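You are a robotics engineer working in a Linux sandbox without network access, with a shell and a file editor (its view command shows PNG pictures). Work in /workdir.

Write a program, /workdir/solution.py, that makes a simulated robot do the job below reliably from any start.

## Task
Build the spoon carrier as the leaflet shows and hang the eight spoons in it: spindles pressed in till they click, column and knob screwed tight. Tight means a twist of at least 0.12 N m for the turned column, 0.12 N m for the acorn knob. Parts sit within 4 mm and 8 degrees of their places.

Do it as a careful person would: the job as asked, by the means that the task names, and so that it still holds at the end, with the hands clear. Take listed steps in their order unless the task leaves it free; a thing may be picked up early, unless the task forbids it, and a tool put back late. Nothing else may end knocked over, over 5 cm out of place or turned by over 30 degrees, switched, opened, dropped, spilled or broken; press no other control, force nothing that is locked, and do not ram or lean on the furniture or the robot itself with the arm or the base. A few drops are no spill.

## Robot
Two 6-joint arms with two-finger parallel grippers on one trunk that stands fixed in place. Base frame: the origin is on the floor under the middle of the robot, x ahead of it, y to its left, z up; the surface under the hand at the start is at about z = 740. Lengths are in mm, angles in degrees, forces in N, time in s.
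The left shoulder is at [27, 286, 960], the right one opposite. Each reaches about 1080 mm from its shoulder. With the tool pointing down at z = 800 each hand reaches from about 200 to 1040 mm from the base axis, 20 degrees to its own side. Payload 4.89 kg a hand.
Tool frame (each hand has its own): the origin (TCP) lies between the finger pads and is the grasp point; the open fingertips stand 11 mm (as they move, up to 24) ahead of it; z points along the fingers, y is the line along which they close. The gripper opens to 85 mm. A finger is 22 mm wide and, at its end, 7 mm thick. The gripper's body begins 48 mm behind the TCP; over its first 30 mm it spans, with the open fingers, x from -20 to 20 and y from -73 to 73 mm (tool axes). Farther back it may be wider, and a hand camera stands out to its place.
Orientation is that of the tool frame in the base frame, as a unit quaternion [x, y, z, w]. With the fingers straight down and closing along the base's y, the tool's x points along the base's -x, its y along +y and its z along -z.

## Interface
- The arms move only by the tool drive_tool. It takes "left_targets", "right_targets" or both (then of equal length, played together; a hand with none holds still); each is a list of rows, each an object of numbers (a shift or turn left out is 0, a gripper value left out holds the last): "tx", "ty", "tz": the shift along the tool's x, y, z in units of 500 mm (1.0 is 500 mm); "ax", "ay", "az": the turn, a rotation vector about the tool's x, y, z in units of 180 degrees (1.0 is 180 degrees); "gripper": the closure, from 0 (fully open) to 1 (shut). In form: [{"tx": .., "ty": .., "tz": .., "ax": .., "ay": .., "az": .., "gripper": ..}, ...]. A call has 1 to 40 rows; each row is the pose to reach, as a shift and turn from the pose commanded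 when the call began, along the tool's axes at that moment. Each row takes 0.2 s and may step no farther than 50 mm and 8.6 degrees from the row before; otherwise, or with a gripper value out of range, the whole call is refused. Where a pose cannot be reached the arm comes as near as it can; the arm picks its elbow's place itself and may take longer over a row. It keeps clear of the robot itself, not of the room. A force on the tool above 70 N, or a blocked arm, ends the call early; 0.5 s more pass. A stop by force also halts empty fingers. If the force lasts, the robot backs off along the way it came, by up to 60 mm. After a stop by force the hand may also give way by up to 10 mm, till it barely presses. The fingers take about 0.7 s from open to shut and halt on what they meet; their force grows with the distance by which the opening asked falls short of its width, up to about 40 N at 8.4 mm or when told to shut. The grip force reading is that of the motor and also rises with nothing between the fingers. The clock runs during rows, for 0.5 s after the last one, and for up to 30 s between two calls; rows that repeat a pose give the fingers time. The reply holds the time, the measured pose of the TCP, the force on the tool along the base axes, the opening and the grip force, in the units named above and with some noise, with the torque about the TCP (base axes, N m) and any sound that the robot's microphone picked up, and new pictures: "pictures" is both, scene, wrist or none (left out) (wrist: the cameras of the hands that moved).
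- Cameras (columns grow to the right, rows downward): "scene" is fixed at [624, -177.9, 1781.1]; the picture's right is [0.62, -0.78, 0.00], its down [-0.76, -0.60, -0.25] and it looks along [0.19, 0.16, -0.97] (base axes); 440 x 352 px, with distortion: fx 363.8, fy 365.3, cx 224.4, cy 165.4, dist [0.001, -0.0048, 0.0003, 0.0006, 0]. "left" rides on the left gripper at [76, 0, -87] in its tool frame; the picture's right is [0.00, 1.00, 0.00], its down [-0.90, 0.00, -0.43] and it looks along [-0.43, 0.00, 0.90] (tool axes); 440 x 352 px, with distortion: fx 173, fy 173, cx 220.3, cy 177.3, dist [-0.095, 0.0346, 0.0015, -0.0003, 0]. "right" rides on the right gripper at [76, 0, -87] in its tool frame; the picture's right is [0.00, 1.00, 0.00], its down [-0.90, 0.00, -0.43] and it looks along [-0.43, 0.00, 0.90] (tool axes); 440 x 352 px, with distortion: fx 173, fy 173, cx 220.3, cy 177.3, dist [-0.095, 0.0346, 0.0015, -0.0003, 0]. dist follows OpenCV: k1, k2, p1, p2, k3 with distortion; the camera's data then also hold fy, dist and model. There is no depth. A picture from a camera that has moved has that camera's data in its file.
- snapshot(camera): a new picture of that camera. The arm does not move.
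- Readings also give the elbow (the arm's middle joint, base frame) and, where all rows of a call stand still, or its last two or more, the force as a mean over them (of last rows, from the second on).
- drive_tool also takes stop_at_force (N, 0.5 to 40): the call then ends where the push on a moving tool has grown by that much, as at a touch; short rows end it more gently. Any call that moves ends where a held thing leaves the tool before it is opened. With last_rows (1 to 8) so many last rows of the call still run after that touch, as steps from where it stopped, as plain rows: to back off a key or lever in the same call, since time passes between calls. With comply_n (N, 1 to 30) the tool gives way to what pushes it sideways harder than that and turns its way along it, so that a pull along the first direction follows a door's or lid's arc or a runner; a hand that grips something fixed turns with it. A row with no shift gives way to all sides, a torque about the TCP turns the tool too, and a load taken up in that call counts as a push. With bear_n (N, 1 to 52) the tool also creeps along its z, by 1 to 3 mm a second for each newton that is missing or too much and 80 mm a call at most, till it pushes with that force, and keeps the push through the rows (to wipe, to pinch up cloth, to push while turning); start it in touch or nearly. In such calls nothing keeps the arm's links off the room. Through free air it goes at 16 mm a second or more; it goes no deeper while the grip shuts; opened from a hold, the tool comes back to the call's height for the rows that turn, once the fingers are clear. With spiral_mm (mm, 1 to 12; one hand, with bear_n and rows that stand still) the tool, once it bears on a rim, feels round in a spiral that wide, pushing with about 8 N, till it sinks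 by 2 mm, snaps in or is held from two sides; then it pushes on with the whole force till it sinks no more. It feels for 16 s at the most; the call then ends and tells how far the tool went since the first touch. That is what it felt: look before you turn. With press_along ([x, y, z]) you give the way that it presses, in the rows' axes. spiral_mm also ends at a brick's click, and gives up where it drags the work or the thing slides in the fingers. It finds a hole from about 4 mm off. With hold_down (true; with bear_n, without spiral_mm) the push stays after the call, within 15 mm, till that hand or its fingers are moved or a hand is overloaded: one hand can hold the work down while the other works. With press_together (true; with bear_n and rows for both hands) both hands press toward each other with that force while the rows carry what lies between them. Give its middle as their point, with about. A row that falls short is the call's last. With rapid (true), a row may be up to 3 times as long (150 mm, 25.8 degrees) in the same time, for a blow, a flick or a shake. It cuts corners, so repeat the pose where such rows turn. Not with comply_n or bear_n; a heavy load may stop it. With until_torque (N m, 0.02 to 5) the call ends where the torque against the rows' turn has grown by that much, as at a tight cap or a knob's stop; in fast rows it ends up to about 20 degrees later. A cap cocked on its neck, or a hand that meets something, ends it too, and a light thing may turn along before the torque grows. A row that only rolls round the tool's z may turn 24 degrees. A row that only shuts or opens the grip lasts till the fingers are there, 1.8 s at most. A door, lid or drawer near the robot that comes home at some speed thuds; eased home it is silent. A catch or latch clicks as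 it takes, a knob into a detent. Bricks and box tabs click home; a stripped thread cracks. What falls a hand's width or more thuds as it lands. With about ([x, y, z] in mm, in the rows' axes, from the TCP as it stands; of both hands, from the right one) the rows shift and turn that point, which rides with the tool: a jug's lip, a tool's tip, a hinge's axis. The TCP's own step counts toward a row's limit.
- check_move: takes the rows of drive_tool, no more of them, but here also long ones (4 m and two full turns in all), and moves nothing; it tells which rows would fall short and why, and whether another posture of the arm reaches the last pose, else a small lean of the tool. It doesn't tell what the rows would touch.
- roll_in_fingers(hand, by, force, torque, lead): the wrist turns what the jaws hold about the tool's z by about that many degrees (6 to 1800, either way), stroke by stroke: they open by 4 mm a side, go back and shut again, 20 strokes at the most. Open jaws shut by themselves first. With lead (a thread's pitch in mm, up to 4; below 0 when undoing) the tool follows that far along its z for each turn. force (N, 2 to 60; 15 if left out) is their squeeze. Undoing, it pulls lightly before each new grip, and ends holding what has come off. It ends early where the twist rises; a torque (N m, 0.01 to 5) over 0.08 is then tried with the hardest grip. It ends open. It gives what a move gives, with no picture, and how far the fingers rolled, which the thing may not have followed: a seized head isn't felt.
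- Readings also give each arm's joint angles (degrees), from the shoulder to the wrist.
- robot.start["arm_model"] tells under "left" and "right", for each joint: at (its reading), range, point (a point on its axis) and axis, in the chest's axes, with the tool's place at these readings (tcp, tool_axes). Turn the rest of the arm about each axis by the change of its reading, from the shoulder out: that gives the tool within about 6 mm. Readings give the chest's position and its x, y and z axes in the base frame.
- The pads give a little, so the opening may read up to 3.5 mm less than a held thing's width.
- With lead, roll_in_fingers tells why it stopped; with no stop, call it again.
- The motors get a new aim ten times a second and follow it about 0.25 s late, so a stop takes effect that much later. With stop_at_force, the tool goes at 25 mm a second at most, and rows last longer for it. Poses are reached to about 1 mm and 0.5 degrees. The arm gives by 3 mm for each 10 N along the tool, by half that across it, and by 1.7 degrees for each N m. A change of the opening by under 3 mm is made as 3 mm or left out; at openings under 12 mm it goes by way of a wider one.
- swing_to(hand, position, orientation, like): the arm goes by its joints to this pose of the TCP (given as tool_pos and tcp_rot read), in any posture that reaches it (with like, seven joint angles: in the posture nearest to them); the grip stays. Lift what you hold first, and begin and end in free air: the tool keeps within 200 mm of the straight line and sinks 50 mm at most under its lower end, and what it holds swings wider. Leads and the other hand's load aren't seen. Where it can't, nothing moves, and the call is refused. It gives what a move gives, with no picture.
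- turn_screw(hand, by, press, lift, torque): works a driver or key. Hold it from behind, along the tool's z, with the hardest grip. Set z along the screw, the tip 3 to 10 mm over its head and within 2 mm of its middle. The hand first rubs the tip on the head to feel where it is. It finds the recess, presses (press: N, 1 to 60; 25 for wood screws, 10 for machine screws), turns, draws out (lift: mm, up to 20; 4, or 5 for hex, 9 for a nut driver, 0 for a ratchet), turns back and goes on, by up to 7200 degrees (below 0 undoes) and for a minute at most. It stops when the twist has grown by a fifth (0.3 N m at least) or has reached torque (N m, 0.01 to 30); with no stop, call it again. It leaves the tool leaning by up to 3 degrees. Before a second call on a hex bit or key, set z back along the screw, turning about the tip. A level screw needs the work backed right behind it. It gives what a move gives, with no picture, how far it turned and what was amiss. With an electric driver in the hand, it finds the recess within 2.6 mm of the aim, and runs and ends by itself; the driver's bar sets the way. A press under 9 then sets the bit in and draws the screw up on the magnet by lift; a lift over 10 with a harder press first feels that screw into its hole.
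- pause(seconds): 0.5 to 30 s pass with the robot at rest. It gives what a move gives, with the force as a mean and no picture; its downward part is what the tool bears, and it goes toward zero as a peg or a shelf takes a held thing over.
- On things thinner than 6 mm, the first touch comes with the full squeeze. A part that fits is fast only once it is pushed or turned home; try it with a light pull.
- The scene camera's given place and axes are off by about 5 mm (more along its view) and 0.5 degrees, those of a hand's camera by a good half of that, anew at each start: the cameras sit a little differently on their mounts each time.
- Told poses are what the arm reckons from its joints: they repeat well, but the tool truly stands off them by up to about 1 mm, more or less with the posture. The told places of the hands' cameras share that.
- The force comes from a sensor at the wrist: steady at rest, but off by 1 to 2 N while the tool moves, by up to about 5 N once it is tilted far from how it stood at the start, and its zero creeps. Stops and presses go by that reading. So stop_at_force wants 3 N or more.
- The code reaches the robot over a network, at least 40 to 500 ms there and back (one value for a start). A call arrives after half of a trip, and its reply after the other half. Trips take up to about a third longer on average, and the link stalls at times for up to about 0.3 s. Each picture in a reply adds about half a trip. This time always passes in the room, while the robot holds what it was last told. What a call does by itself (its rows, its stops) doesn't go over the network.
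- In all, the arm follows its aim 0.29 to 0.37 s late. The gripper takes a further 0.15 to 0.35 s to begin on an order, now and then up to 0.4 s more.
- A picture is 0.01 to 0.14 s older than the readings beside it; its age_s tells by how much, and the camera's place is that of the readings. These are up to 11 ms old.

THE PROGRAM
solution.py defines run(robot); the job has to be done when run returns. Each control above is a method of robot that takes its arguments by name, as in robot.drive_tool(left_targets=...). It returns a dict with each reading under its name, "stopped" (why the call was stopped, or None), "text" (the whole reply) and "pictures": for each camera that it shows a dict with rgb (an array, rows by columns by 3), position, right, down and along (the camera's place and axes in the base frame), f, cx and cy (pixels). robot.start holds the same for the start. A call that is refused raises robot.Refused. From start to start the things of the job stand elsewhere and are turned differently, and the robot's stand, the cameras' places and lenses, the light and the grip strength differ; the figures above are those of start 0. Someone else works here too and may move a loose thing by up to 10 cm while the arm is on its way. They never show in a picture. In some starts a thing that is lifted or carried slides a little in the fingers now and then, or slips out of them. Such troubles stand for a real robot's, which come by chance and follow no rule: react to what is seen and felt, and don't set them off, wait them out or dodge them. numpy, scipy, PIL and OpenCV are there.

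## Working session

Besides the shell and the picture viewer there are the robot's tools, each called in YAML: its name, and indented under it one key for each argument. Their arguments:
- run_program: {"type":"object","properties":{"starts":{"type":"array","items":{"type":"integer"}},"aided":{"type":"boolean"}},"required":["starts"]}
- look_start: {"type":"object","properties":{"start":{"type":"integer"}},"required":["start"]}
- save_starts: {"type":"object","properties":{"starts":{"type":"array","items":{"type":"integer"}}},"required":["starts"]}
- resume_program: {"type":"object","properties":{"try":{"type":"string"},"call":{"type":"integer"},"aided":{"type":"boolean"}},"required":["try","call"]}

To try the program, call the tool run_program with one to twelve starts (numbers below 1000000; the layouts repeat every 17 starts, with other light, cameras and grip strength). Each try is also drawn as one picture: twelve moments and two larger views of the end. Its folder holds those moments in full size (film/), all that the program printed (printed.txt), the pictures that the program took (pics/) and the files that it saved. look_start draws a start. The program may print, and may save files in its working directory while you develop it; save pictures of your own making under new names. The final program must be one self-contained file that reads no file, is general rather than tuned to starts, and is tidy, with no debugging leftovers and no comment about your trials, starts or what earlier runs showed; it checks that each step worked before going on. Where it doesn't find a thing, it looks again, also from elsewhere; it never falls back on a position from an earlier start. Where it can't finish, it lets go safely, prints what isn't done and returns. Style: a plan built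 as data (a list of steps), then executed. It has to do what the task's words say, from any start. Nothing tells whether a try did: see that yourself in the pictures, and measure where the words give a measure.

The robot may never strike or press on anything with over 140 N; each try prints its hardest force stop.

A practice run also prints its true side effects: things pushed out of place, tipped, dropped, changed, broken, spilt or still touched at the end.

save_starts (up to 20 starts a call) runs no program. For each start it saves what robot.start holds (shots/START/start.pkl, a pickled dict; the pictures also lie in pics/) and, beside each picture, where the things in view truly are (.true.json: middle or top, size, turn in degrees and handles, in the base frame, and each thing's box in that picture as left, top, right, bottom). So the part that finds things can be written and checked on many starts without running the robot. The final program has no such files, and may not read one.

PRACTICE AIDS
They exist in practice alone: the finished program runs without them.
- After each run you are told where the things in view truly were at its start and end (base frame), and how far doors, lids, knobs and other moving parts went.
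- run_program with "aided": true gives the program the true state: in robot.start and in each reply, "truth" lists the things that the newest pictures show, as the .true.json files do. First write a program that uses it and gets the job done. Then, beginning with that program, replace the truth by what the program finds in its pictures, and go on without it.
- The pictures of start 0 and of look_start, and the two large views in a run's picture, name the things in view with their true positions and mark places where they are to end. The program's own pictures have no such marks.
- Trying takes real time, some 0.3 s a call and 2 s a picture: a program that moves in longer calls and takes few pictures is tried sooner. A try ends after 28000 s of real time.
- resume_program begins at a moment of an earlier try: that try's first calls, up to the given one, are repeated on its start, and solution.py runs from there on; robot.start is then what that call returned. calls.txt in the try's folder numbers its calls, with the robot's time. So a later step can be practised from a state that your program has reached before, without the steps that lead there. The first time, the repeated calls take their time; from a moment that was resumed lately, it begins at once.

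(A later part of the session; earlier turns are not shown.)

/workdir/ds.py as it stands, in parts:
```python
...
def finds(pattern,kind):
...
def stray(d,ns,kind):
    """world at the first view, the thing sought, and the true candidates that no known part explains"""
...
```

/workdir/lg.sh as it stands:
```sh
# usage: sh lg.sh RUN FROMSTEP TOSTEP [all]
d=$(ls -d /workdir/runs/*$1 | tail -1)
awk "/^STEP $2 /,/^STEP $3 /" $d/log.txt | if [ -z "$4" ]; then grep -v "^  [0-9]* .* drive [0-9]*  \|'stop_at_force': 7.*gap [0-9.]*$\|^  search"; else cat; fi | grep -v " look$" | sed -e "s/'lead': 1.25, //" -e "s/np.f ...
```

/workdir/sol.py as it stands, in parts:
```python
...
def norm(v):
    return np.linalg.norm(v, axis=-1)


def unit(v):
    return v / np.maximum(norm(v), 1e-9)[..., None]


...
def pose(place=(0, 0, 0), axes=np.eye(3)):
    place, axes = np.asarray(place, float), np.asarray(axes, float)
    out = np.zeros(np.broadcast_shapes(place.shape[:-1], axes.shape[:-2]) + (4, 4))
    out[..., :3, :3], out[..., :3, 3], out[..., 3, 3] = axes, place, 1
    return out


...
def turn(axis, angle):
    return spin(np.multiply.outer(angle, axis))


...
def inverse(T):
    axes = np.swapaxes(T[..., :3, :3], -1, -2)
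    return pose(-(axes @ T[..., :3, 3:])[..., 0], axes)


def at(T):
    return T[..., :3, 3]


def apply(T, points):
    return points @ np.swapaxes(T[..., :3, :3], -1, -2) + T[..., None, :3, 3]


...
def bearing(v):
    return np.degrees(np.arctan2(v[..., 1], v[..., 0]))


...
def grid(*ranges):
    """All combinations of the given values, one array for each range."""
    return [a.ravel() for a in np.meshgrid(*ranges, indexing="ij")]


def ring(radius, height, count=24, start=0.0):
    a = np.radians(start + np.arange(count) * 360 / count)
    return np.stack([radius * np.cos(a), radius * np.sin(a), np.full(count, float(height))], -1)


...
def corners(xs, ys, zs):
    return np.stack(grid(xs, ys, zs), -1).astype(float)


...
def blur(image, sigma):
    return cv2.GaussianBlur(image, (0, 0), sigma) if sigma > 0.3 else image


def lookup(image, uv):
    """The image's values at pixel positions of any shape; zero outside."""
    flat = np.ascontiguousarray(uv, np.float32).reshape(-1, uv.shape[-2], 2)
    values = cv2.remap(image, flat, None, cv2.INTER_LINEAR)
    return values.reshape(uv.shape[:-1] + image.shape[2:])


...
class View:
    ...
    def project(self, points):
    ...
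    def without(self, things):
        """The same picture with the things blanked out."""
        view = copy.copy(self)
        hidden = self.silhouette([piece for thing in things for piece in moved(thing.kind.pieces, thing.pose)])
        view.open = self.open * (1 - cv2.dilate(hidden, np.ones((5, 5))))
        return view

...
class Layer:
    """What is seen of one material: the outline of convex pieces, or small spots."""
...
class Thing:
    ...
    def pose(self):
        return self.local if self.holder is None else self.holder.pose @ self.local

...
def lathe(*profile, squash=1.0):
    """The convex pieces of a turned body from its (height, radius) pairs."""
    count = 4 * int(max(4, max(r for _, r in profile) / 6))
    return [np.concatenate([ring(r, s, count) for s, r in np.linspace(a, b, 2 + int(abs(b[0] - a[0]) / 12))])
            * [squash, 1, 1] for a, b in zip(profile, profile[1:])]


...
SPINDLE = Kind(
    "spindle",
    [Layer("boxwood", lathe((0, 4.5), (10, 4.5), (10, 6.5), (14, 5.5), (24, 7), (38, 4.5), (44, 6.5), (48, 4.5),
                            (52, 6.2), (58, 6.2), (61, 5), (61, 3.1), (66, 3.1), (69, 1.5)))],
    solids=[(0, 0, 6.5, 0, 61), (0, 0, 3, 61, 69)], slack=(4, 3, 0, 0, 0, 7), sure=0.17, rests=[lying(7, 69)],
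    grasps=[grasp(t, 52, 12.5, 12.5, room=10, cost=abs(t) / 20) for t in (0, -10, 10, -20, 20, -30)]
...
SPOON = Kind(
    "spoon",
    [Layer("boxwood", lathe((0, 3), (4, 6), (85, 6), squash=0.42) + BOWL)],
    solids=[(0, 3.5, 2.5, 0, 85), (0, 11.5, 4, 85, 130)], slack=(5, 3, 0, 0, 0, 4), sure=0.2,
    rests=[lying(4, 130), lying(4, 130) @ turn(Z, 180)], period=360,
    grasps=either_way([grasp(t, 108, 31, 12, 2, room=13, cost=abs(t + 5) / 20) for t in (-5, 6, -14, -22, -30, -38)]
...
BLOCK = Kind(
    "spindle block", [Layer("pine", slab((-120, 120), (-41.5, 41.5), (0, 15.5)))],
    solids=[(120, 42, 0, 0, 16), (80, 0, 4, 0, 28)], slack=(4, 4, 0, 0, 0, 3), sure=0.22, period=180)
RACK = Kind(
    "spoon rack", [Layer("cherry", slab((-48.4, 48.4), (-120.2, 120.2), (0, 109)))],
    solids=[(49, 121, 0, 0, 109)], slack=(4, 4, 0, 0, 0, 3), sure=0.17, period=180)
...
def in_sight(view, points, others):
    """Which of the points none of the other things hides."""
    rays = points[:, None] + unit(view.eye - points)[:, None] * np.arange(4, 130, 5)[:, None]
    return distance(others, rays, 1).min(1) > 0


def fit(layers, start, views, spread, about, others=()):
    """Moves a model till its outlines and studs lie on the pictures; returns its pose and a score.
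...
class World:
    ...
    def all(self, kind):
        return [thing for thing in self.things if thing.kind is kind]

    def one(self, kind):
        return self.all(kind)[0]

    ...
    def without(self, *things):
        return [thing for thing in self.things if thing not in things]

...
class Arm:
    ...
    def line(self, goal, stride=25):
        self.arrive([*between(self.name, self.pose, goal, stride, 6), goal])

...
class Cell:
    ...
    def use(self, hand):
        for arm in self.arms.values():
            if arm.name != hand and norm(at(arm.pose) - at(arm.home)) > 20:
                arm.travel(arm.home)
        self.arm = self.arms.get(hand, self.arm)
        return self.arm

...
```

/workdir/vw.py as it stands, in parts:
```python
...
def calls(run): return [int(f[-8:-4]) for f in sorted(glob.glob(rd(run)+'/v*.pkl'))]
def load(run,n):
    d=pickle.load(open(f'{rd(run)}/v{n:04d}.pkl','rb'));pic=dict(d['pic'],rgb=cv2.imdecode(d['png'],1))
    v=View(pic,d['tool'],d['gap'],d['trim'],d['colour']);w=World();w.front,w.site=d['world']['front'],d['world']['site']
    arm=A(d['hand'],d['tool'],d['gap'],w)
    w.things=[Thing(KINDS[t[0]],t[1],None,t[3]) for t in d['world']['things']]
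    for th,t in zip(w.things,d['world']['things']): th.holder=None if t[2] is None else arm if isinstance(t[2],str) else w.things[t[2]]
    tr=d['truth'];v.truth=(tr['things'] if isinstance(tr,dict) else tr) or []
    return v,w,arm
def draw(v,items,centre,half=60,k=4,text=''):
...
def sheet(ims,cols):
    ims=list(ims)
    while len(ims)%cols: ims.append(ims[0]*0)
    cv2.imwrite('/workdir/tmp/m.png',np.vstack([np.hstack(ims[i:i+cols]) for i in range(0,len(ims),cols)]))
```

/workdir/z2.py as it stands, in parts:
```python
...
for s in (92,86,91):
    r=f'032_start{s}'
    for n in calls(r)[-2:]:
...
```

View /workdir/tmp/m.png

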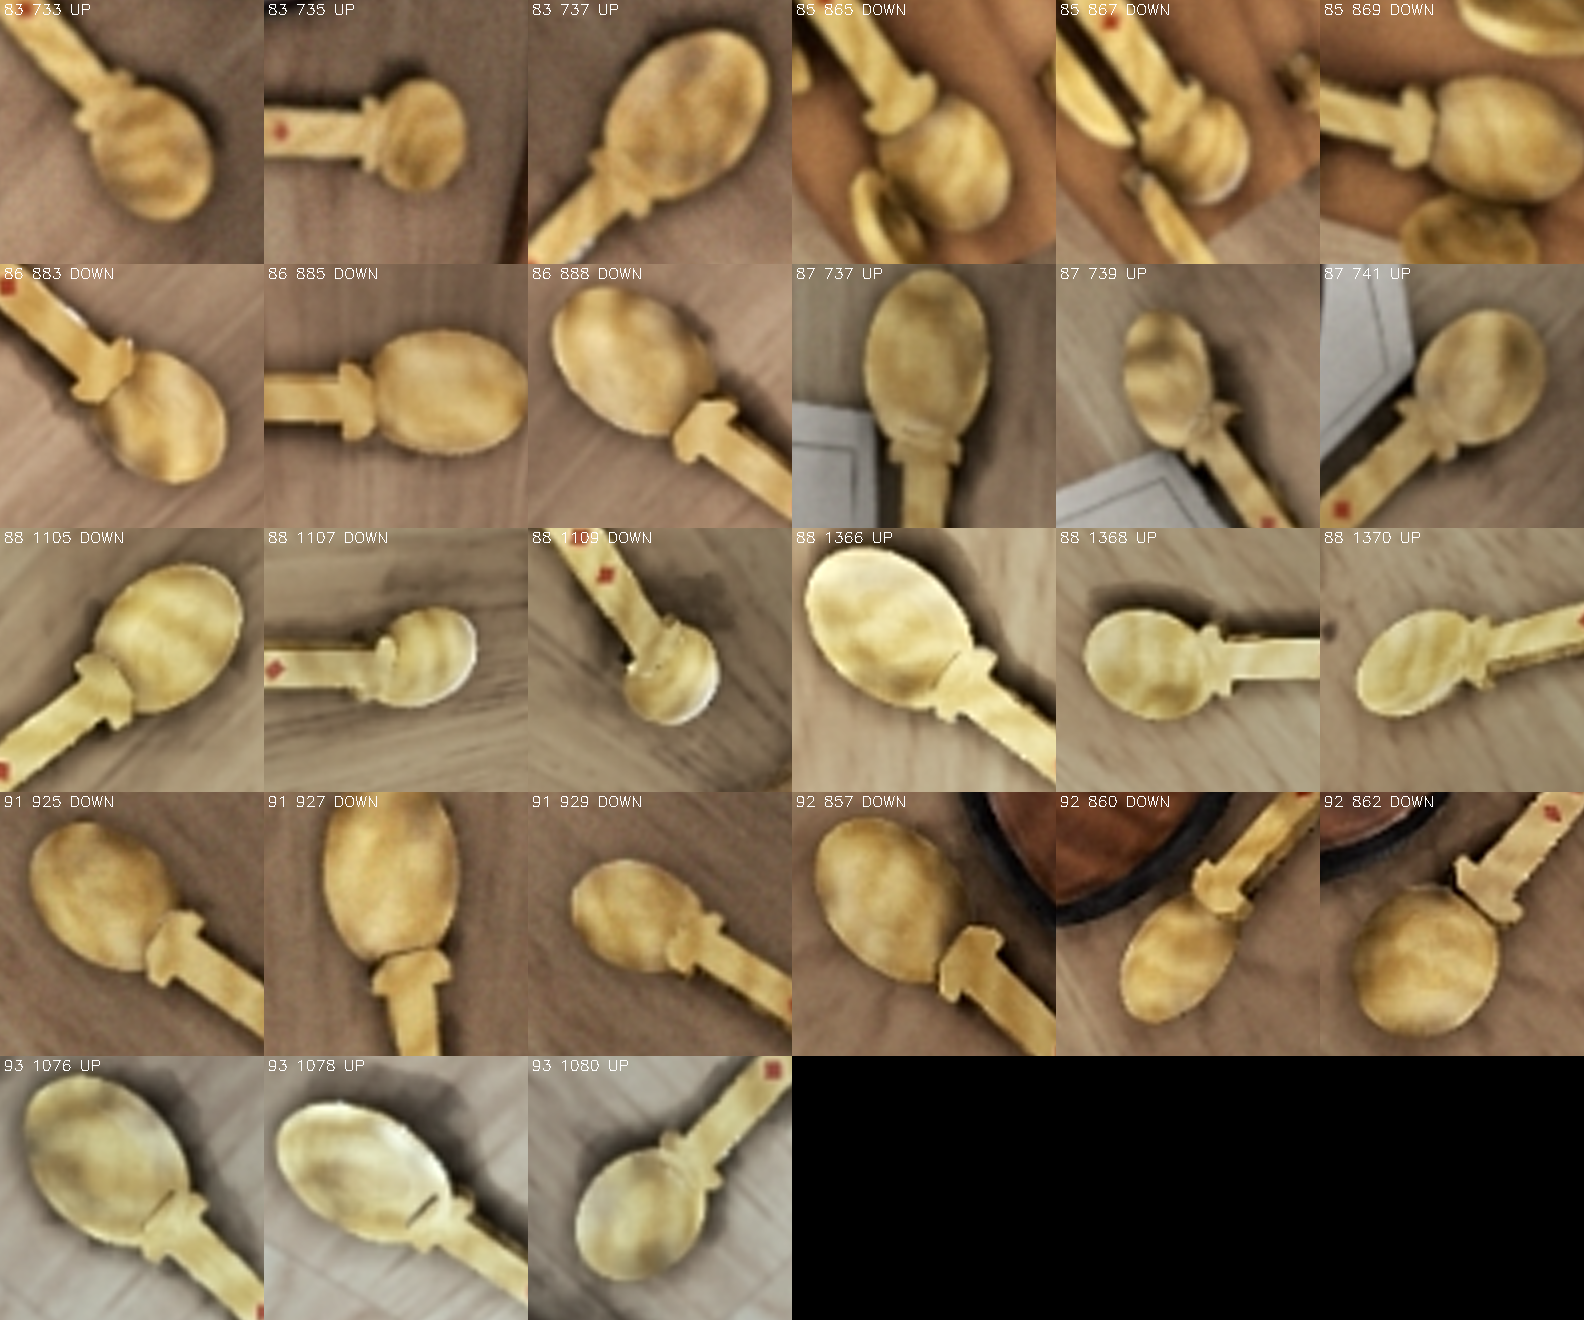

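```bash
cd /workdir && awk '/^  1024 /,/^  1190 /' runs/032_start91/log.txt | grep -B4 "^TROUBLE the fingers\|^PICK" | grep -v "look$\|locate\|^--\|^CONF\|^FIND" | sed 's/  */ /g' | cut -c1-150 | head -50; for s in 83 86 87 88 92 93; do grep -h "^PICK spoon.* 7[45][0-9.]* *\] ->" runs/032_start$s/log.txt | awk -v s=$s '{printf "%s:%s%s ", s, substr($3,1,1), $5}'; done
```

```text
 1047 2568s r drive 9 [661.4 74.2 929.2] lean37 F [1.5 0.9 0.1] Tz-0.17 gap 85.3
PICK spoon right grasp 12 [ 843.5 -196. 744. ] -> [622.4 -9.2 778.5] slotted wheel
 1054 2582s r drive 1 [ 852.2 -151.5 772.4] lean18 F [ 0.6 1.3 -0.2] Tz-0.02 gap 42.9
 TEXT ['stops so far=1, the hardest at 70 N']
 1055 2584s r drive 4 [ 854. -138. 815.1] lean18 F [ 0.1 0.7 -0.5] Tz0.00 gap 42.9
 TEXT ['stops so far=1, the hardest at 70 N']
TROUBLE the fingers didn't close properly on the spoon < mount3 mount carry pick3 pick2 pick close_on
 TEXT ['stops so far=1, the hardest at 70 N']
PICK spoon right grasp 12 [ 855.9 -198.4 744. ] -> [622.8 -10.4 778.5] slotted wheel
 1084 2646s r drive 4 [ 871.3 -141. 809.8] lean18 F [0.5 0.6 0. ] Tz-0.01 gap 42.9
 TEXT ['stops so far=1, the hardest at 70 N']
 1085 2647s r drive 1 [ 872.3 -140.8 814.9] lean18 F [ 0.3 0.3 -0.6] Tz-0.01 gap 42.9
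 TEXT ['stops so far=1, the hardest at 70 N']
TROUBLE the fingers didn't close properly on the spoon < mount3 mount carry pick3 pick2 pick close_on
 TEXT ['stops so far=1, the hardest at 70 N']
PICK spoon right grasp 12 [ 855.4 -198.1 744. ] -> [622.3 -10.1 778.5] slotted wheel
 1113 2703s r drive 1 [ 869.6 -154.1 772.5] lean18 F [0.9 0.3 0.5] Tz-0.03 gap 43.2
 TEXT ['stops so far=2, the hardest at 70 N']
 1114 2705s r drive 4 [ 873.4 -140.7 815.3] lean18 F [ 0.8 0.6 -1.4] Tz-0.02 gap 43.2
 TEXT ['stops so far=2, the hardest at 70 N']
TROUBLE the fingers didn't close properly on the spoon < mount3 mount carry pick3 pick2 pick close_on
 TEXT ['stops so far=2, the hardest at 70 N']
PICK spoon right grasp 14 [ 864.4 -202.5 744. ] -> [ 695. -185. 744.] None
 TEXT ['stops so far=2, the hardest at 70 N']
PICK spoon right grasp 8 [ 697.3 -255.3 744. ] -> [622.7 -10.2 778.5] slotted wheel
 1162 2806s r drive 4 [ 695.9 -339.6 798. ] lean44 F [ 0.1 -1. 0.9] Tz-0.01 gap 42.9
 TEXT ['stops so far=2, the hardest at 70 N']
 1163 2807s r drive 1 [ 696.1 -341.9 804.1] lean44 F [ 0. -1. 1.6] Tz-0.02 gap 42.9
 TEXT ['stops so far=2, the hardest at 70 N']
TROUBLE the fingers didn't close properly on the spoon < mount3 mount carry pick3 pick2 pick close_on
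 TEXT ['stops so far=2, the hardest at 70 N']
PICK spoon right grasp 8 [ 698.1 -254.9 744. ] -> [624.1 -11.3 778.5] slotted wheel
83:r46 83:r8 83:r46 83:l14 83:r10 86:r14 86:r14 86:r8 87:l30 87:l8 88:l8 92:r6 93:r82 93:r14 93:r8 93:r8 
```

```bash
cd /workdir && for r in "1051 1053" "1081 1083" "1109 1112" "1159 1161"; do set -- $r; awk "/^  $1 /,/^  $2 /" runs/032_start91/log.txt | grep -v TEXT| sed 's/  */ /g' | cut -c1-170; done; grep -h "STOP" runs/032_start90/log.txt | grep -v "as much as was asked\|left the tool\|rose to\|torque grew" | sed 's/  */ /g'| cut -c1-200 | head; cat > z5.py <<'EOF'
from ds import *
data=[(d,[load(d,n)[0] for n in ns],T,up) for d,ns,T,up,t in pickle.load(open('tmp/ds_face.pkl','rb')) if abs(T[2,3]-744)<1]
def model(rim,mid,half,wide,neck):
    dome=np.concatenate([ring(r,0,20)[:,[2,0,1]]*(1,wide,half)+(rim+(2.5-rim)*np.sqrt(1-r*r),0,mid) for r in (1,.85,.55)])
    return [Layer('boxwood',lathe((0,3),(4,6),(neck,6),squash=.42)+lathe((neck-1,10.5),(neck+1,10.5),(neck+6,7),squash=.24)+[dome])]
def posed(T,up):
    if (T[2,0]<0)!=up: T=T@turn(Z,180)
    yaw=bearing(T[:3,2]);mid=at(T@SPOON.middle)
    tip=0 if up else 1.5
    return pose((mid[0],mid[1],742.5 if up else 744.3))@turn(Z,yaw)@turn(Y,90-tip)@turn(Z,0 if up else 180)@inverse(SPOON.middle)
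if __name__=='__main__':
  for par in [(-5.5,110,20.5,15.5,85),(-4,110,20.5,15.5,85),(-2.5,110,20.5,15.5,85),(-4,109,21.5,15.5,85),(-4,110,20.5,15,84),(-4,110,20.5,16,86)]:
    L=model(*par);res=[]
    for d,vs,T,up in data[::2]:
        s=[]
        for u in (up,not up):
            U=posed(T,u);s.append(fit(L,U,vs,(4,3,1.5,0,0,3),pose(at(U@SPOON.middle))@turn(Z,bearing(U[:3,2])))[1])
        res.append((s[0],s[0]-s[1],up))
    res=np.array(res);print(par,res[:,0].mean().round(4),'up',(res[res[:,2]==1,1]*1000).round(),'down',(res[res[:,2]==0,1]*1000).round(),flush=True)
EOF
python z5.py
```

```text
 1051 2575s r drive 2 [ 854.2 -140.4 803.7] lean18 F [ 0.7 1.2 -0.5] Tz-0.02 gap 43.2
 1052 2578s r drive 11 {'stop_at_force': 7} [ 852.7 -152.9 767. ] lean18 F [ 0.7 1.2 -0.4] Tz-0.01 gap 43.2
 1053 2580s r drive 1 [ 852.7 -151.4 772.9] lean18 F [0.7 2.9 5.8] Tz0.02 gap 0.0 STOP stopped in row 1 (right hand): the force on the tool passed its limit at 70 N (the 
 1081 2641s r drive 11 {'stop_at_force': 7} [ 867.7 -154.6 767.3] lean18 F [ 1.1 0.7 -0.3] Tz-0.02 gap 43.2
 1082 2643s r drive 1 [ 867.8 -153.3 773.1] lean18 F [-2.7 2.1 10.4] Tz-0.01 gap 0.0
 1083 2645s r drive 1 [ 868.2 -153.3 772.6] lean18 F [ 0.9 1.6 -0.6] Tz-0.02 gap 42.9
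 1109 look
CONFIRM spoon [0.34] moved [0. 0. 0.] 0.0deg err [ 0.4 -1.1 0. ] tilt 90/89 yaw 24,72/161.0 xz -1.0
 1110 2697s r drive 2 [ 873.3 -144.2 803.1] lean18 F [ 0.6 0.6 -0.3] Tz0.00 gap 42.3
 1111 2700s r drive 11 {'stop_at_force': 7} [ 869.6 -155.5 767.2] lean18 F [0.6 1.2 0. ] Tz0.00 gap 42.3
 1112 2701s r drive 1 [ 869.7 -154. 773. ] lean18 F [0.3 2.9 5.2] Tz0.00 gap 0.0 STOP stopped in row 1 (right hand): the force on the tool passed its limit at 70 N (the r
 1159 2800s r drive 11 {'stop_at_force': 7} [ 696.8 -308.4 765.6] lean44 F [ 0.3 -1.4 2.1] Tz0.02 gap 43.2
 1160 2802s r drive 1 [ 697.1 -310.5 772.1] lean44 F [-3.9 -5.6 18.5] Tz0.05 gap 0.0
 1161 2804s r drive 1 [ 697.1 -310.5 772.2] lean44 F [ 0.4 -1.3 1.2] Tz0.03 gap 42.9
 210 620s r drive 1 [930. 25.9 776.7] lean19 F [-1.6 0.4 6. ] Tz-0.06 gap 0.0 STOP stopped in row 1 (right hand): the force on the tool passed its limit at 70 N (the readings are from after the stop);
(-5.5, 110, 20.5, 15.5, 85) 0.3036 up [ 16.   8.  13.  -0.  32.   9.   4.  48. -15.  18.] down [58. 76. 62. 31. 62. 51. 56. 64. 18. 74.]
(-4, 110, 20.5, 15.5, 85) 0.3038 up [11.  2.  6.  3. 22. 11.  9. 34. -7. 14.] down [37. 62. 55. 18. 55. 35. 35. 43. 13. 57.]
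(-2.5, 110, 20.5, 15.5, 85) 0.3003 up [ 5. -1. -1.  0.  9.  8.  7. 19. -3.  5.] down [16. 29. 28.  4. 39. 25. 16. 29.  6. 30.]
(-4, 109, 21.5, 15.5, 85) 0.3131 up [20. 20.  8.  6. 23. 19. 18. 31.  3. 20.] down [42. 64. 49. 15. 44. 40. 28. 41. 15. 69.]
(-4, 110, 20.5, 15, 84) 0.2889 up [  4.  -5.   6.  -9.  11.   6.   2.  37. -18.  11.] down [29. 55. 53. 19. 58. 35. 41. 48.  4. 43.]
(-4, 110, 20.5, 16, 86) 0.314 up [14. 18.  5. 10. 31. 17. 13. 34. -1. 18.] down [41. 65. 53. 20. 49. 41. 34. 45. 20. 65.]
```

```bash
cd /workdir && cat > z6.py <<'EOF'
from z5 import *
def model(rim,base,tip,wide,neck,hw,th,sw,sh):
    mid,half=(base+tip)/2,(tip-base)/2
    dome=np.concatenate([ring(r,0,20)[:,[2,0,1]]*(1,wide,half)+(rim+(2.5-rim)*np.sqrt(1-r*r),0,mid) for r in (1,.85,.55)])
    box=lambda *pr:[np.concatenate([corners([-th,th],[-w,w],[s]) for s,w in np.linspace(a,b,2+int((b[0]-a[0])/12))]) for a,b in zip(pr,pr[1:])]
    return [Layer('boxwood',box((0,3),(4,hw),(neck,hw))+box((neck,sw),(neck+sh,sw),(neck+6.5,7))+[dome])]
def score(par,sub,both=False):
    L=model(*par);res=[]
    for d,vs,T,up in sub:
        s=[]
        for u in (up,not up)[:1+both]:
            U=posed(T,u);s.append(fit(L,U,vs,(4,3,1.5,0,0,3),pose(at(U@SPOON.middle))@turn(Z,bearing(U[:3,2])))[1])
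        res.append((s[0],s[0]-s[-1],up))
    return np.array(res)
par=np.array([-5,88,130.5,16,85,6,2.5,10.5,2.]);step=np.array([1,1.5,1,.5,1,.4,.5,1,1.5])
best=score(par,data[::2])[:,0].mean()
for rnd in range(3):
    for i in range(len(par)):
        for sg in (1,-1):
            p=par.copy();p[i]+=sg*step[i];s=score(p,data[::2])[:,0].mean()
            if s>best+.0005: best,par=s,p;break
    print(par.tolist(),best,flush=True)
res=score(par,data,True);print('up',(res[res[:,2]==1,1]*1000).round(),'down',(res[res[:,2]==0,1]*1000).round(),res[:,0].round(2).tolist())
EOF
timeout 570 python z6.py
```

```text
[-6.0, 86.5, 130.5, 16.5, 86.0, 6.4, 2.0, 10.5, 3.5] 0.3540503290792306
[-6.0, 86.5, 130.5, 16.5, 86.0, 6.4, 2.0, 10.5, 5.0] 0.35498089492321017
[-6.0, 86.5, 130.5, 16.5, 86.0, 6.4, 2.0, 10.5, 5.0] 0.35498089492321017
up [40. 26. 58. 15. 19. 23. -3. 41. 21. 21. 31. 40. 45. 17. 30. 36. 38.] down [ 57.  74. 107.  92.  62.  47.  32.  50.  66.  69.  81.  47.  64.  64.  65.  67.  70.  67.  44.  34.  54. 119.  87.] [0.35, 0.33, 0.4, 0.32, 0.32, 0.37, 0.36, 0.39, 0.45, 0.38, 0.37, 0.19, 0.37, 0.29, 0.3, 0.28, 0.24, 0.28, 0.26, 0.39, 0.36, 0.41, 0.38, 0.42, 0.4, 0.4, 0.4, 0.41, 0.41, 0.3, 0.33, 0.34, 0.38, 0.32, 0.36, 0.35, 0.37, 0.39, 0.28, 0.34]
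```

```bash
cd /workdir && cat > z3.py <<'EOF'
from ds import *
out=[];last=None
for d,ns,ok,l,loc in finds('032*','spindle'):
    w,th,tr=stray(d,ns,'spindle')
    key=(d,[tuple(np.round(np.array(t['centre'])/12)) for t in tr],ok)
    if key!=last: print(d[-2:],ns[0],len(ns),'ok ' if ok else 'NO ',re.sub(r'\.\d? ',' ',loc[-1][17:].replace(']',' ]')),'|',*[(np.array(t['centre'],int),t['tilt']) for t in tr])
    last=key
    out.append((d,ns,ok,tr))
pickle.dump(out,open('tmp/ds_spindle.pkl','wb'))
EOF
python z3.py | sed 's/array//g; s/  */ /g; s/[()]//g;s/tilt/t/'
```

```text
83 215 6 ok [762 49 747 ] t 90 0.33 |
83 297 6 ok [886 342 761 ] t 90 0.27 | [886, 342, 762], 91
83 358 3 ok [806 187 747 ] t 90 0.24 |
83 364 3 ok [886 341 760 ] t 90 0.26 | [886, 342, 762], 91
83 396 6 ok [879 318 759 ] t 90 0.22 | [879, 319, 762], 91
83 415 6 ok [876 307 761 ] t 92 0.24 | [876, 306, 762], 91
83 434 6 ok [875 296 761 ] t 95 0.22 | [874, 296, 762], 91
83 479 3 ok [696 251 747 ] t 90 0.38 | [696, 250, 746], 91
83 496 6 ok [641 307 747 ] t 90 0.35 | [643, 307, 746], 91
83 551 3 ok [806 185 747 ] t 90 0.28 |
85 218 6 ok [958 312 761 ] t 81 0.22 | [957, 313, 762], 91
85 249 3 ok [750 225 747 ] t 90 0.33 | [749, 223, 746], 91
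85 284 16 ok [1077 -130 747 ] t 90 0.32 | [1078, -129, 746], 91
85 369 6 ok [808 192 747 ] t 90 0.26 |
85 381 3 ok [807 195 747 ] t 90 0.29 | [1078, -129, 746], 91
85 424 30 NO [924 268 758 ] t 90 0.13 |
85 695 16 ok [1078 -128 747 ] t 90 0.33 | [1078, -129, 746], 91
86 156 6 ok [852 261 747 ] t 90 0.22 | [853, 260, 757], 115
86 209 14 NO [877 190 754 ] t 124 0.27 | [882, 237, 762], 91 [873, 197, 762], 91
86 241 3 ok [873 197 762 ] t 97 0.20 | [882, 237, 762], 91 [873, 197, 762], 91
86 287 3 ok [882 237 755 ] t 88 0.19 | [882, 237, 762], 91
86 293 3 ok [872 199 766 ] t 100 0.22 | [873, 197, 762], 91
86 332 3 ok [805 112 747 ] t 90 0.25 |
86 338 3 ok [805 114 747 ] t 90 0.24 | [879, 197, 762], 91
86 407 3 ok [930 247 782 ] t 1 0.23 seat |
86 465 3 ok [879 195 763 ] t 96 0.24 | [879, 197, 762], 91
86 490 3 ok [871 73 747 ] t 90 0.34 | [871, 74, 746], 91
86 541 3 ok [785 327 762 ] t 91 0.18 | [786, 326, 762], 91
86 558 3 ok [786 330 760 ] t 89 0.21 | [786, 330, 762], 91
86 591 14 NO [792 340 747 ] t 90 0.26 | [787, 332, 762], 91
86 623 3 ok [787 333 759 ] t 95 0.19 | [787, 332, 762], 91
86 629 14 NO [791 341 747 ] t 90 0.25 | [787, 332, 762], 91
86 661 3 ok [787 332 759 ] t 95 0.19 | [787, 332, 762], 91
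86 696 3 ok [815 170 747 ] t 90 0.31 | [815, 169, 746], 91
87 201 6 ok [960 338 747 ] t 90 0.31 |
87 410 22 NO [665 -19 851 ] t 60 0.06 |
88 271 6 ok [713 -12 900 ] t 3 0.47 |
88 472 30 NO [829 84 879 ] t 77 0.13 |
88 673 16 ok [870 184 750 ] t 113 0.17 |
88 710 30 NO [867 188 759 ] t 91 0.15 |
88 913 3 ok [719 22 863 ] t 112 0.31 |
89 140 6 ok [877 212 775 ] t 1 0.34 |
89 242 6 ok [917 290 762 ] t 89 0.26 | [916, 290, 762], 91
89 298 6 ok [695 152 747 ] t 90 0.39 |
89 317 6 ok [910 291 763 ] t 88 0.26 | [911, 290, 762], 91
89 343 3 ok [819 150 747 ] t 90 0.38 | [819, 149, 746], 91
89 360 6 ok [867 232 747 ] t 90 0.35 | [868, 232, 746], 91
89 424 6 ok [697 154 747 ] t 90 0.42 |
90 185 6 ok [945 40 747 ] t 90 0.25 |
90 519 30 NO [904 292 762 ] t 94 0.13 |
90 664 29 ok [909 285 745 ] t 133 0.19 |
90 790 6 ok [670 196 747 ] t 90 0.27 | [668, 195, 746], 91
90 802 3 ok [672 196 747 ] t 90 0.25 |
90 821 3 ok [873 20 747 ] t 90 0.31 | [875, 20, 746], 91
90 846 3 ok [769 275 747 ] t 90 0.26 |
90 890 6 ok [943 290 760 ] t 93 0.22 | [896, 206, 762], 91
90 1021 30 NO [894 203 759 ] t 90 0.17 | [894, 203, 762], 91
90 1094 4 ok [892 204 756 ] t 78 0.18 | [894, 203, 762], 91
90 1109 6 ok [897 208 751 ] t 107 0.19 | [895, 205, 762], 91
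90 1128 19 ok [895 216 761 ] t 87 0.19 | [897, 215, 762], 91
90 1184 3 ok [769 202 747 ] t 90 0.33 | [771, 201, 746], 91
91 192 6 ok [ 900 -125 747 ] t 90 0.27 |
92 186 8 ok [702 343 747 ] t 90 0.18 | [705, 342, 746], 91 [899, 214, 782], 14
92 252 3 ok [891 184 780 ] t 0 0.26 seat |
93 216 13 ok [712 119 867 ] t 91 0.17 | [711, 119, 871], 91
93 254 6 ok [900 198 753 ] t 107 0.21 | [900, 198, 762], 91
93 314 3 ok [940 184 781 ] t 1 0.30 seat | [783, 208, 746], 91 [900, 198, 762], 91
93 347 9 ok [781 208 747 ] t 90 0.28 | [783, 208, 746], 91 [900, 198, 762], 91 [706, 28, 890], 0
93 381 3 ok [718 275 747 ] t 90 0.31 | [719, 275, 746], 91 [900, 198, 762], 91 [706, 28, 890], 0
93 478 3 ok [953 219 784 ] t 21 0.28 | [952, 221, 782], 159 [900, 198, 762], 91
93 569 3 ok [944 222 774 ] t 9 0.18 | [946, 224, 782], 170 [899, 198, 762], 91
93 660 6 ok [970 234 759 ] t 60 0.22 | [972, 235, 759], 62 [899, 198, 762], 91
93 698 3 ok [711 223 747 ] t 90 0.26 | [712, 225, 746], 91 [899, 198, 762], 91
93 743 6 ok [888 200 760 ] t 93 0.17 | [889, 201, 762], 91
93 770 3 ok [694 249 747 ] t 90 0.27 | [693, 250, 746], 91
94 210 3 ok [906 237 761 ] t 91 0.22 | [906, 238, 762], 91
94 228 16 ok [892 224 767 ] t 8 0.18 | [898, 243, 762], 91
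94 305 3 ok [909 274 784 ] t 18 0.23 | [909, 274, 782], 20 [901, 225, 762], 91
94 404 13 ok [906 224 752 ] t 94 0.17 | [899, 225, 762], 91
94 438 16 ok [683 390 747 ] t 90 0.32 | [684, 389, 746], 91
94 511 30 NO [896 174 757 ] t 88 0.14 |
94 583 10 ok [896 173 759 ] t 90 0.20 |
```

```bash
cd /workdir && cat > z7.py <<'EOF'
from vw import *
C=[(86,209,(877,215,762)),(90,519,(904,292,762)),(90,1021,(894,203,762)),(94,511,(896,174,762)),(88,673,(867,188,762)),(93,254,(900,198,762)),(88,1458,(779,-177,744)),(94,1008,(867,115,744)),(86,910,(762,-306,853))]
a=[];b=[]
for s,n,p in C:
    r=f'032_start{s}';ns=[m for m in calls(r) if m>=n][:6]
    vs=[load(r,m)[0] for m in ns];v=max(vs,key=lambda v:unit(v.eye-p)[2]*(lookup(v.open,v.project(np.array([[p]],float)))[0,0]>.5))
    a.append(draw(v,[],p,half=75,k=2,text=f'{s} {n}'))
    v.picture=dict(v.picture,rgb=np.repeat((v.maps['boxwood'].clip(0,1)*255).astype(np.uint8)[...,None],3,2));b.append(draw(v,[],p,half=75,k=2))
sheet(a[:5]+b[:5]+a[5:]+[a[0]*0]+b[5:],5)
EOF
python z7.py
```

```text
(no output)
```

View /workdir/tmp/m.png

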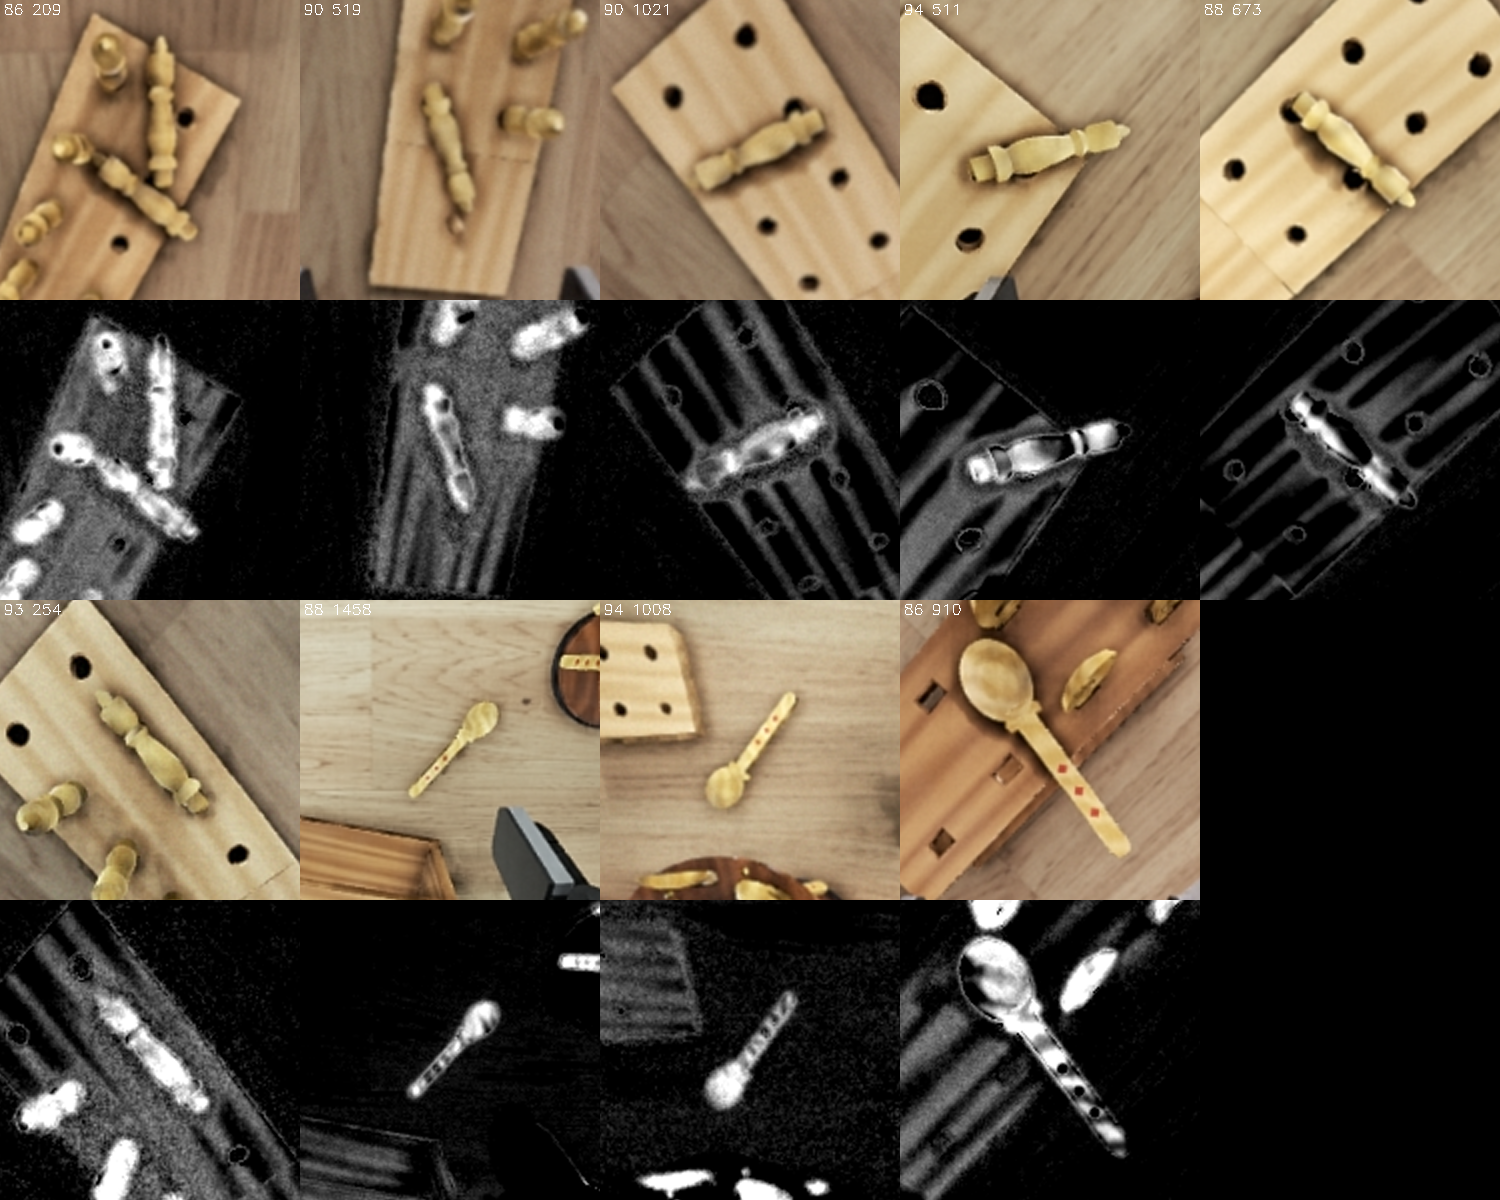

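```bash
cd /workdir && cat > z8.py <<'EOF'
from ds import *
import matplotlib; matplotlib.use('Agg'); import matplotlib.pyplot as P
C=[(86,209,(873,197,762)),(90,1021,(894,203,762)),(94,511,(896,174,762)),(88,673,(867,188,762)),(93,254,(900,198,762)),(83,297,(886,342,762)),(88,1458,(779,-177,744)),(94,1008,(867,115,744)),(86,910,(762,-306,853)),(85,859,(860,-233,854)),(89,242,(916,290,762)),(91,1028,(843,-194,744))]
fig,ax=P.subplots(3,4,figsize=(16,11));rng=np.random.default_rng(0)
for (s,n,p),A in zip(C,ax.ravel()):
    r=f'032_start{s}';ns=[m for m in calls(r) if m>=n][:6];p=np.array(p,float)
    for m in ns:
        v,w,arm=load(r,m);even=v.rgb/v.table_colour;g=even.mean(2);l=blur(g*v.open,5)/(blur(v.open,5)+1e-3)+10
        F=np.stack([(even[...,0]-even[...,1])/l,(even[...,1]-even[...,2])/l],-1).astype(np.float32)
        def add(pts,col,others):
            ok=(lookup(v.open,v.project(pts)[None])[0]>.9)&in_sight(v,pts,others)
            f=lookup(F,v.project(pts)[None])[0][ok];A.plot(f[:,0],f[:,1],'.',color=col,ms=2)
        U=lambda n,a,b,z:np.c_[rng.uniform(-a,a,n),rng.uniform(-b,b,n),np.full(n,z)]
        away=lambda P_:P_[norm((P_-p)[:,:2])>70]
        add(away(apply(w.one(BLOCK).pose,U(150,115,12,15.5))),'orange',[t for t in w.things if t.kind is not BLOCK])
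        add(away(apply(w.one(RACK).pose,U(150,15,115,109))),'red',[t for t in w.things if t.kind is not RACK])
        add(away(p*(1,1,0)+U(150,130,130,740)),'grey',w.things)
        add(p+U(60,2.5,2.5,0),'green',[])
        for t in w.all(SPINDLE)+w.all(SPOON):
            if t.holder is not None: add(apply(t.pose,U(6,1,1,0)+np.outer(rng.uniform(*((20,55) if t.kind is SPINDLE else (100,120)),6),Z)),'blue',w.without(t))
    A.set_xlim(-.3,.4);A.set_ylim(-.15,.6);A.grid();A.set_title(f'{s} {v.table_colour*100}')
P.tight_layout();P.savefig('tmp/m.png',dpi=85)
EOF
python z8.py
```

```text
Traceback (most recent call last):
  File "/workdir/z8.py", line 2, in <module>
    import matplotlib; matplotlib.use('Agg'); import matplotlib.pyplot as P
    ^^^^^^^^^^^^^^^^^
ModuleNotFoundError: No module named 'matplotlib'
```

View /workdir/tmp/m.png

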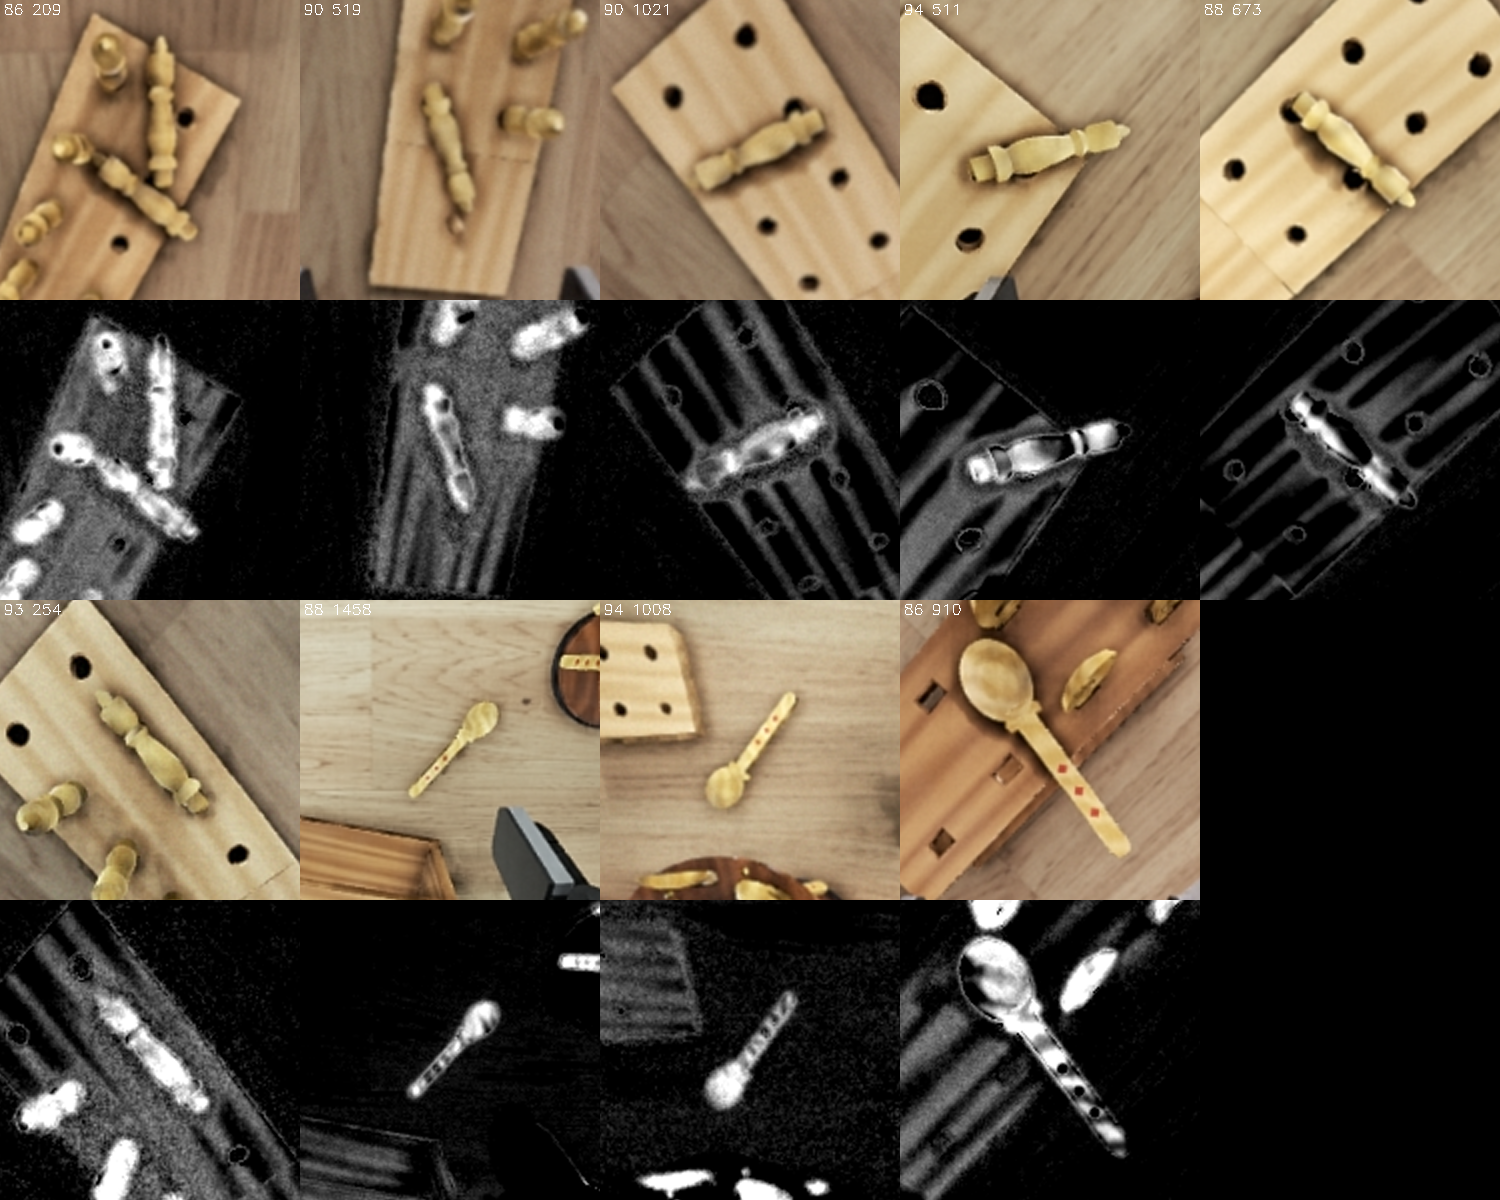

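```bash
cd /workdir && python - <<'EOF'
s=open('z8.py').read()
s=s.replace("import matplotlib; matplotlib.use('Agg'); import matplotlib.pyplot as P\n",'''COL=dict(orange=(0,160,255),red=(0,0,220),grey=(130,130,130),green=(0,170,0),blue=(255,0,0))
class Ax:
    def __init__(s):
        s.im=np.full((330,330,3),255,np.uint8)
        for t in np.arange(-.3,.61,.1): c=(0,0,0) if abs(t)<.01 else (220,)*3;cv2.line(s.im,s.p(t,-1),s.p(t,1),c);cv2.line(s.im,s.p(-1,t),s.p(1,t),c)
    def p(s,x,y): return int((x+.3)*450),int(330-(y+.12)*450)
    def plot(s,x,y,_,color,ms):
        for a,b in zip(x,y): cv2.circle(s.im,s.p(a,b),1,COL[color],-1)
''').replace("fig,ax=P.subplots(3,4,figsize=(16,11));","ax=np.array([Ax() for _ in C]);")
s=s[:s.index("    A.set_xlim")]+"    cv2.putText(A.im,f'{s} {v.table_colour*100}',(3,14),0,.45,(0,0,0))\nsheet([A.im for A in ax],4)\n"
open('z8.py','w').write(s)
EOF
python z8.py
```

```text
(no output)
```

View /workdir/tmp/m.png

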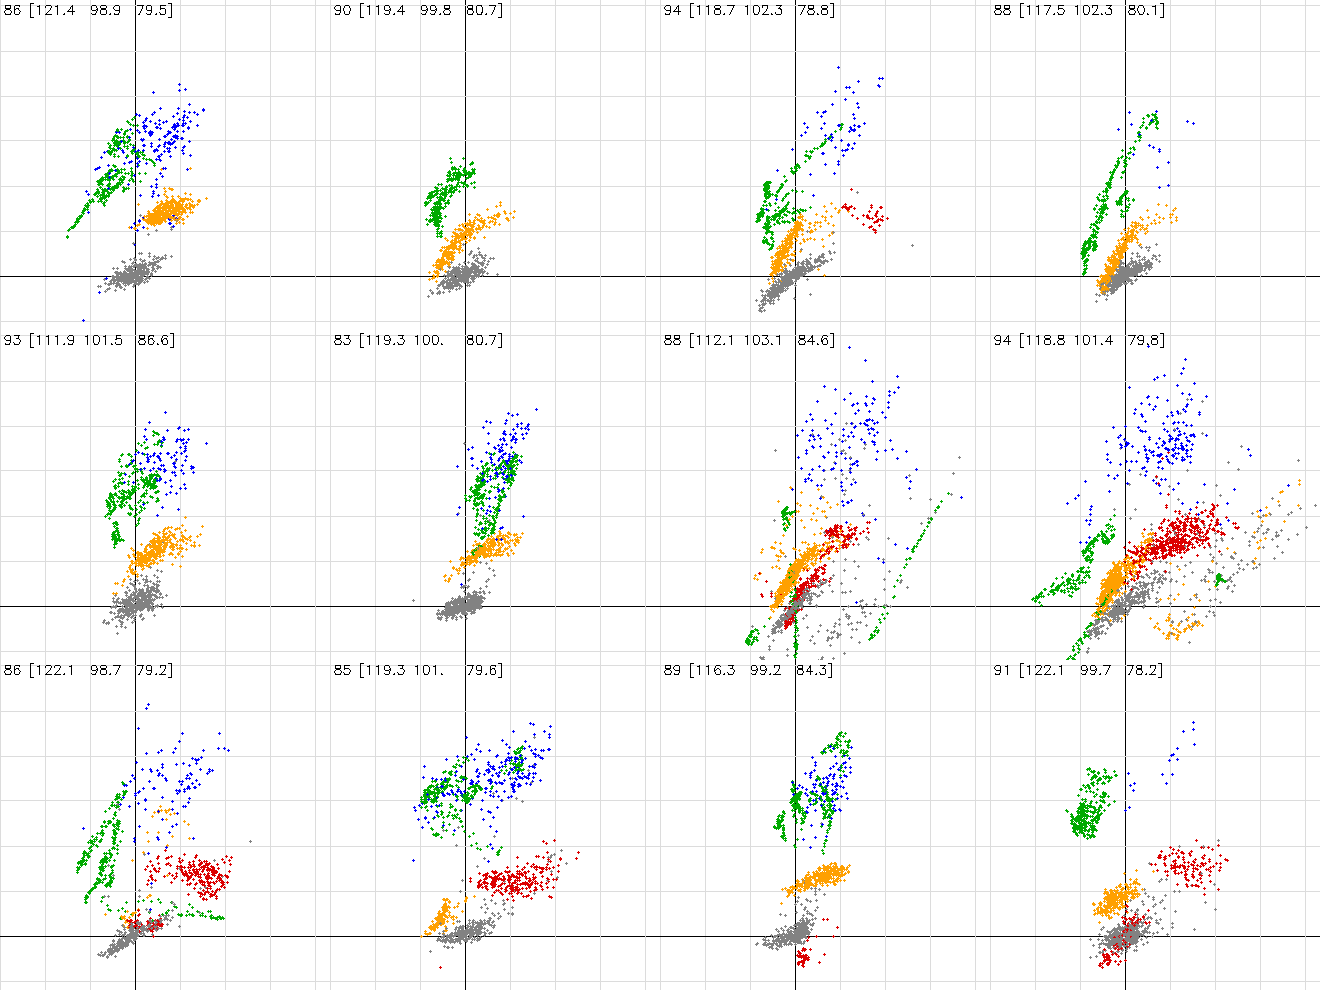

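```bash
cd /workdir && grep -n "120, 4[0-9]\|BLOCK = \|ridge\|handle" src_old1/*.py src_old2/d_parts.py lib*.py | head; sh lg.sh 032_start83 12 13 | grep "^STEP\|^PICK\|^DRAG\|STOP" | head -24; python - <<'EOF'
from vw import *
ims=[]
for r,i in (('032_start83',0),('032_start90',2),('032_start94',1),('032_start93',3)):
    n=calls(r)[i];v=load(r,n)[0];w=load(r,calls(r)[12])[1];ims.append(draw(v,[],w.one(BLOCK).middle,half=70,k=3))
sheet(ims,4)
EOF
```

```text
src_old1/d_parts.py:196:BLOCK = Kind(
src_old1/d_parts.py:198:    solids=[(120, 42, 0, 0, 16), (80, 0, 4, 0, 28)], slack=(4, 4, 0, 0, 0, 3), sure=0.22, period=180)
src_old2/d_parts.py:241:BLOCK = Kind(
src_old2/d_parts.py:243:    solids=[(120, 42, 0, 0, 16), (80, 0, 4, 0, 28)], slack=(4, 4, 0, 0, 0, 3), sure=0.22, period=180)
STEP 12 press in spindle 8 call 610 cpu 262
PICK spindle left grasp 3 [845. 286.2 781.5] -> [678.9 23.1 854.5] slotted wheel
 621 1487s l drive 12 {sf4} [676.1 21.9 919.5] lean20 F [-0.4 -1.2 2. ] Tz0.04 gap 12.0 STOP 10 : force
STEP 13 set the small wheel onto the spindles call 626 cpu 263
```

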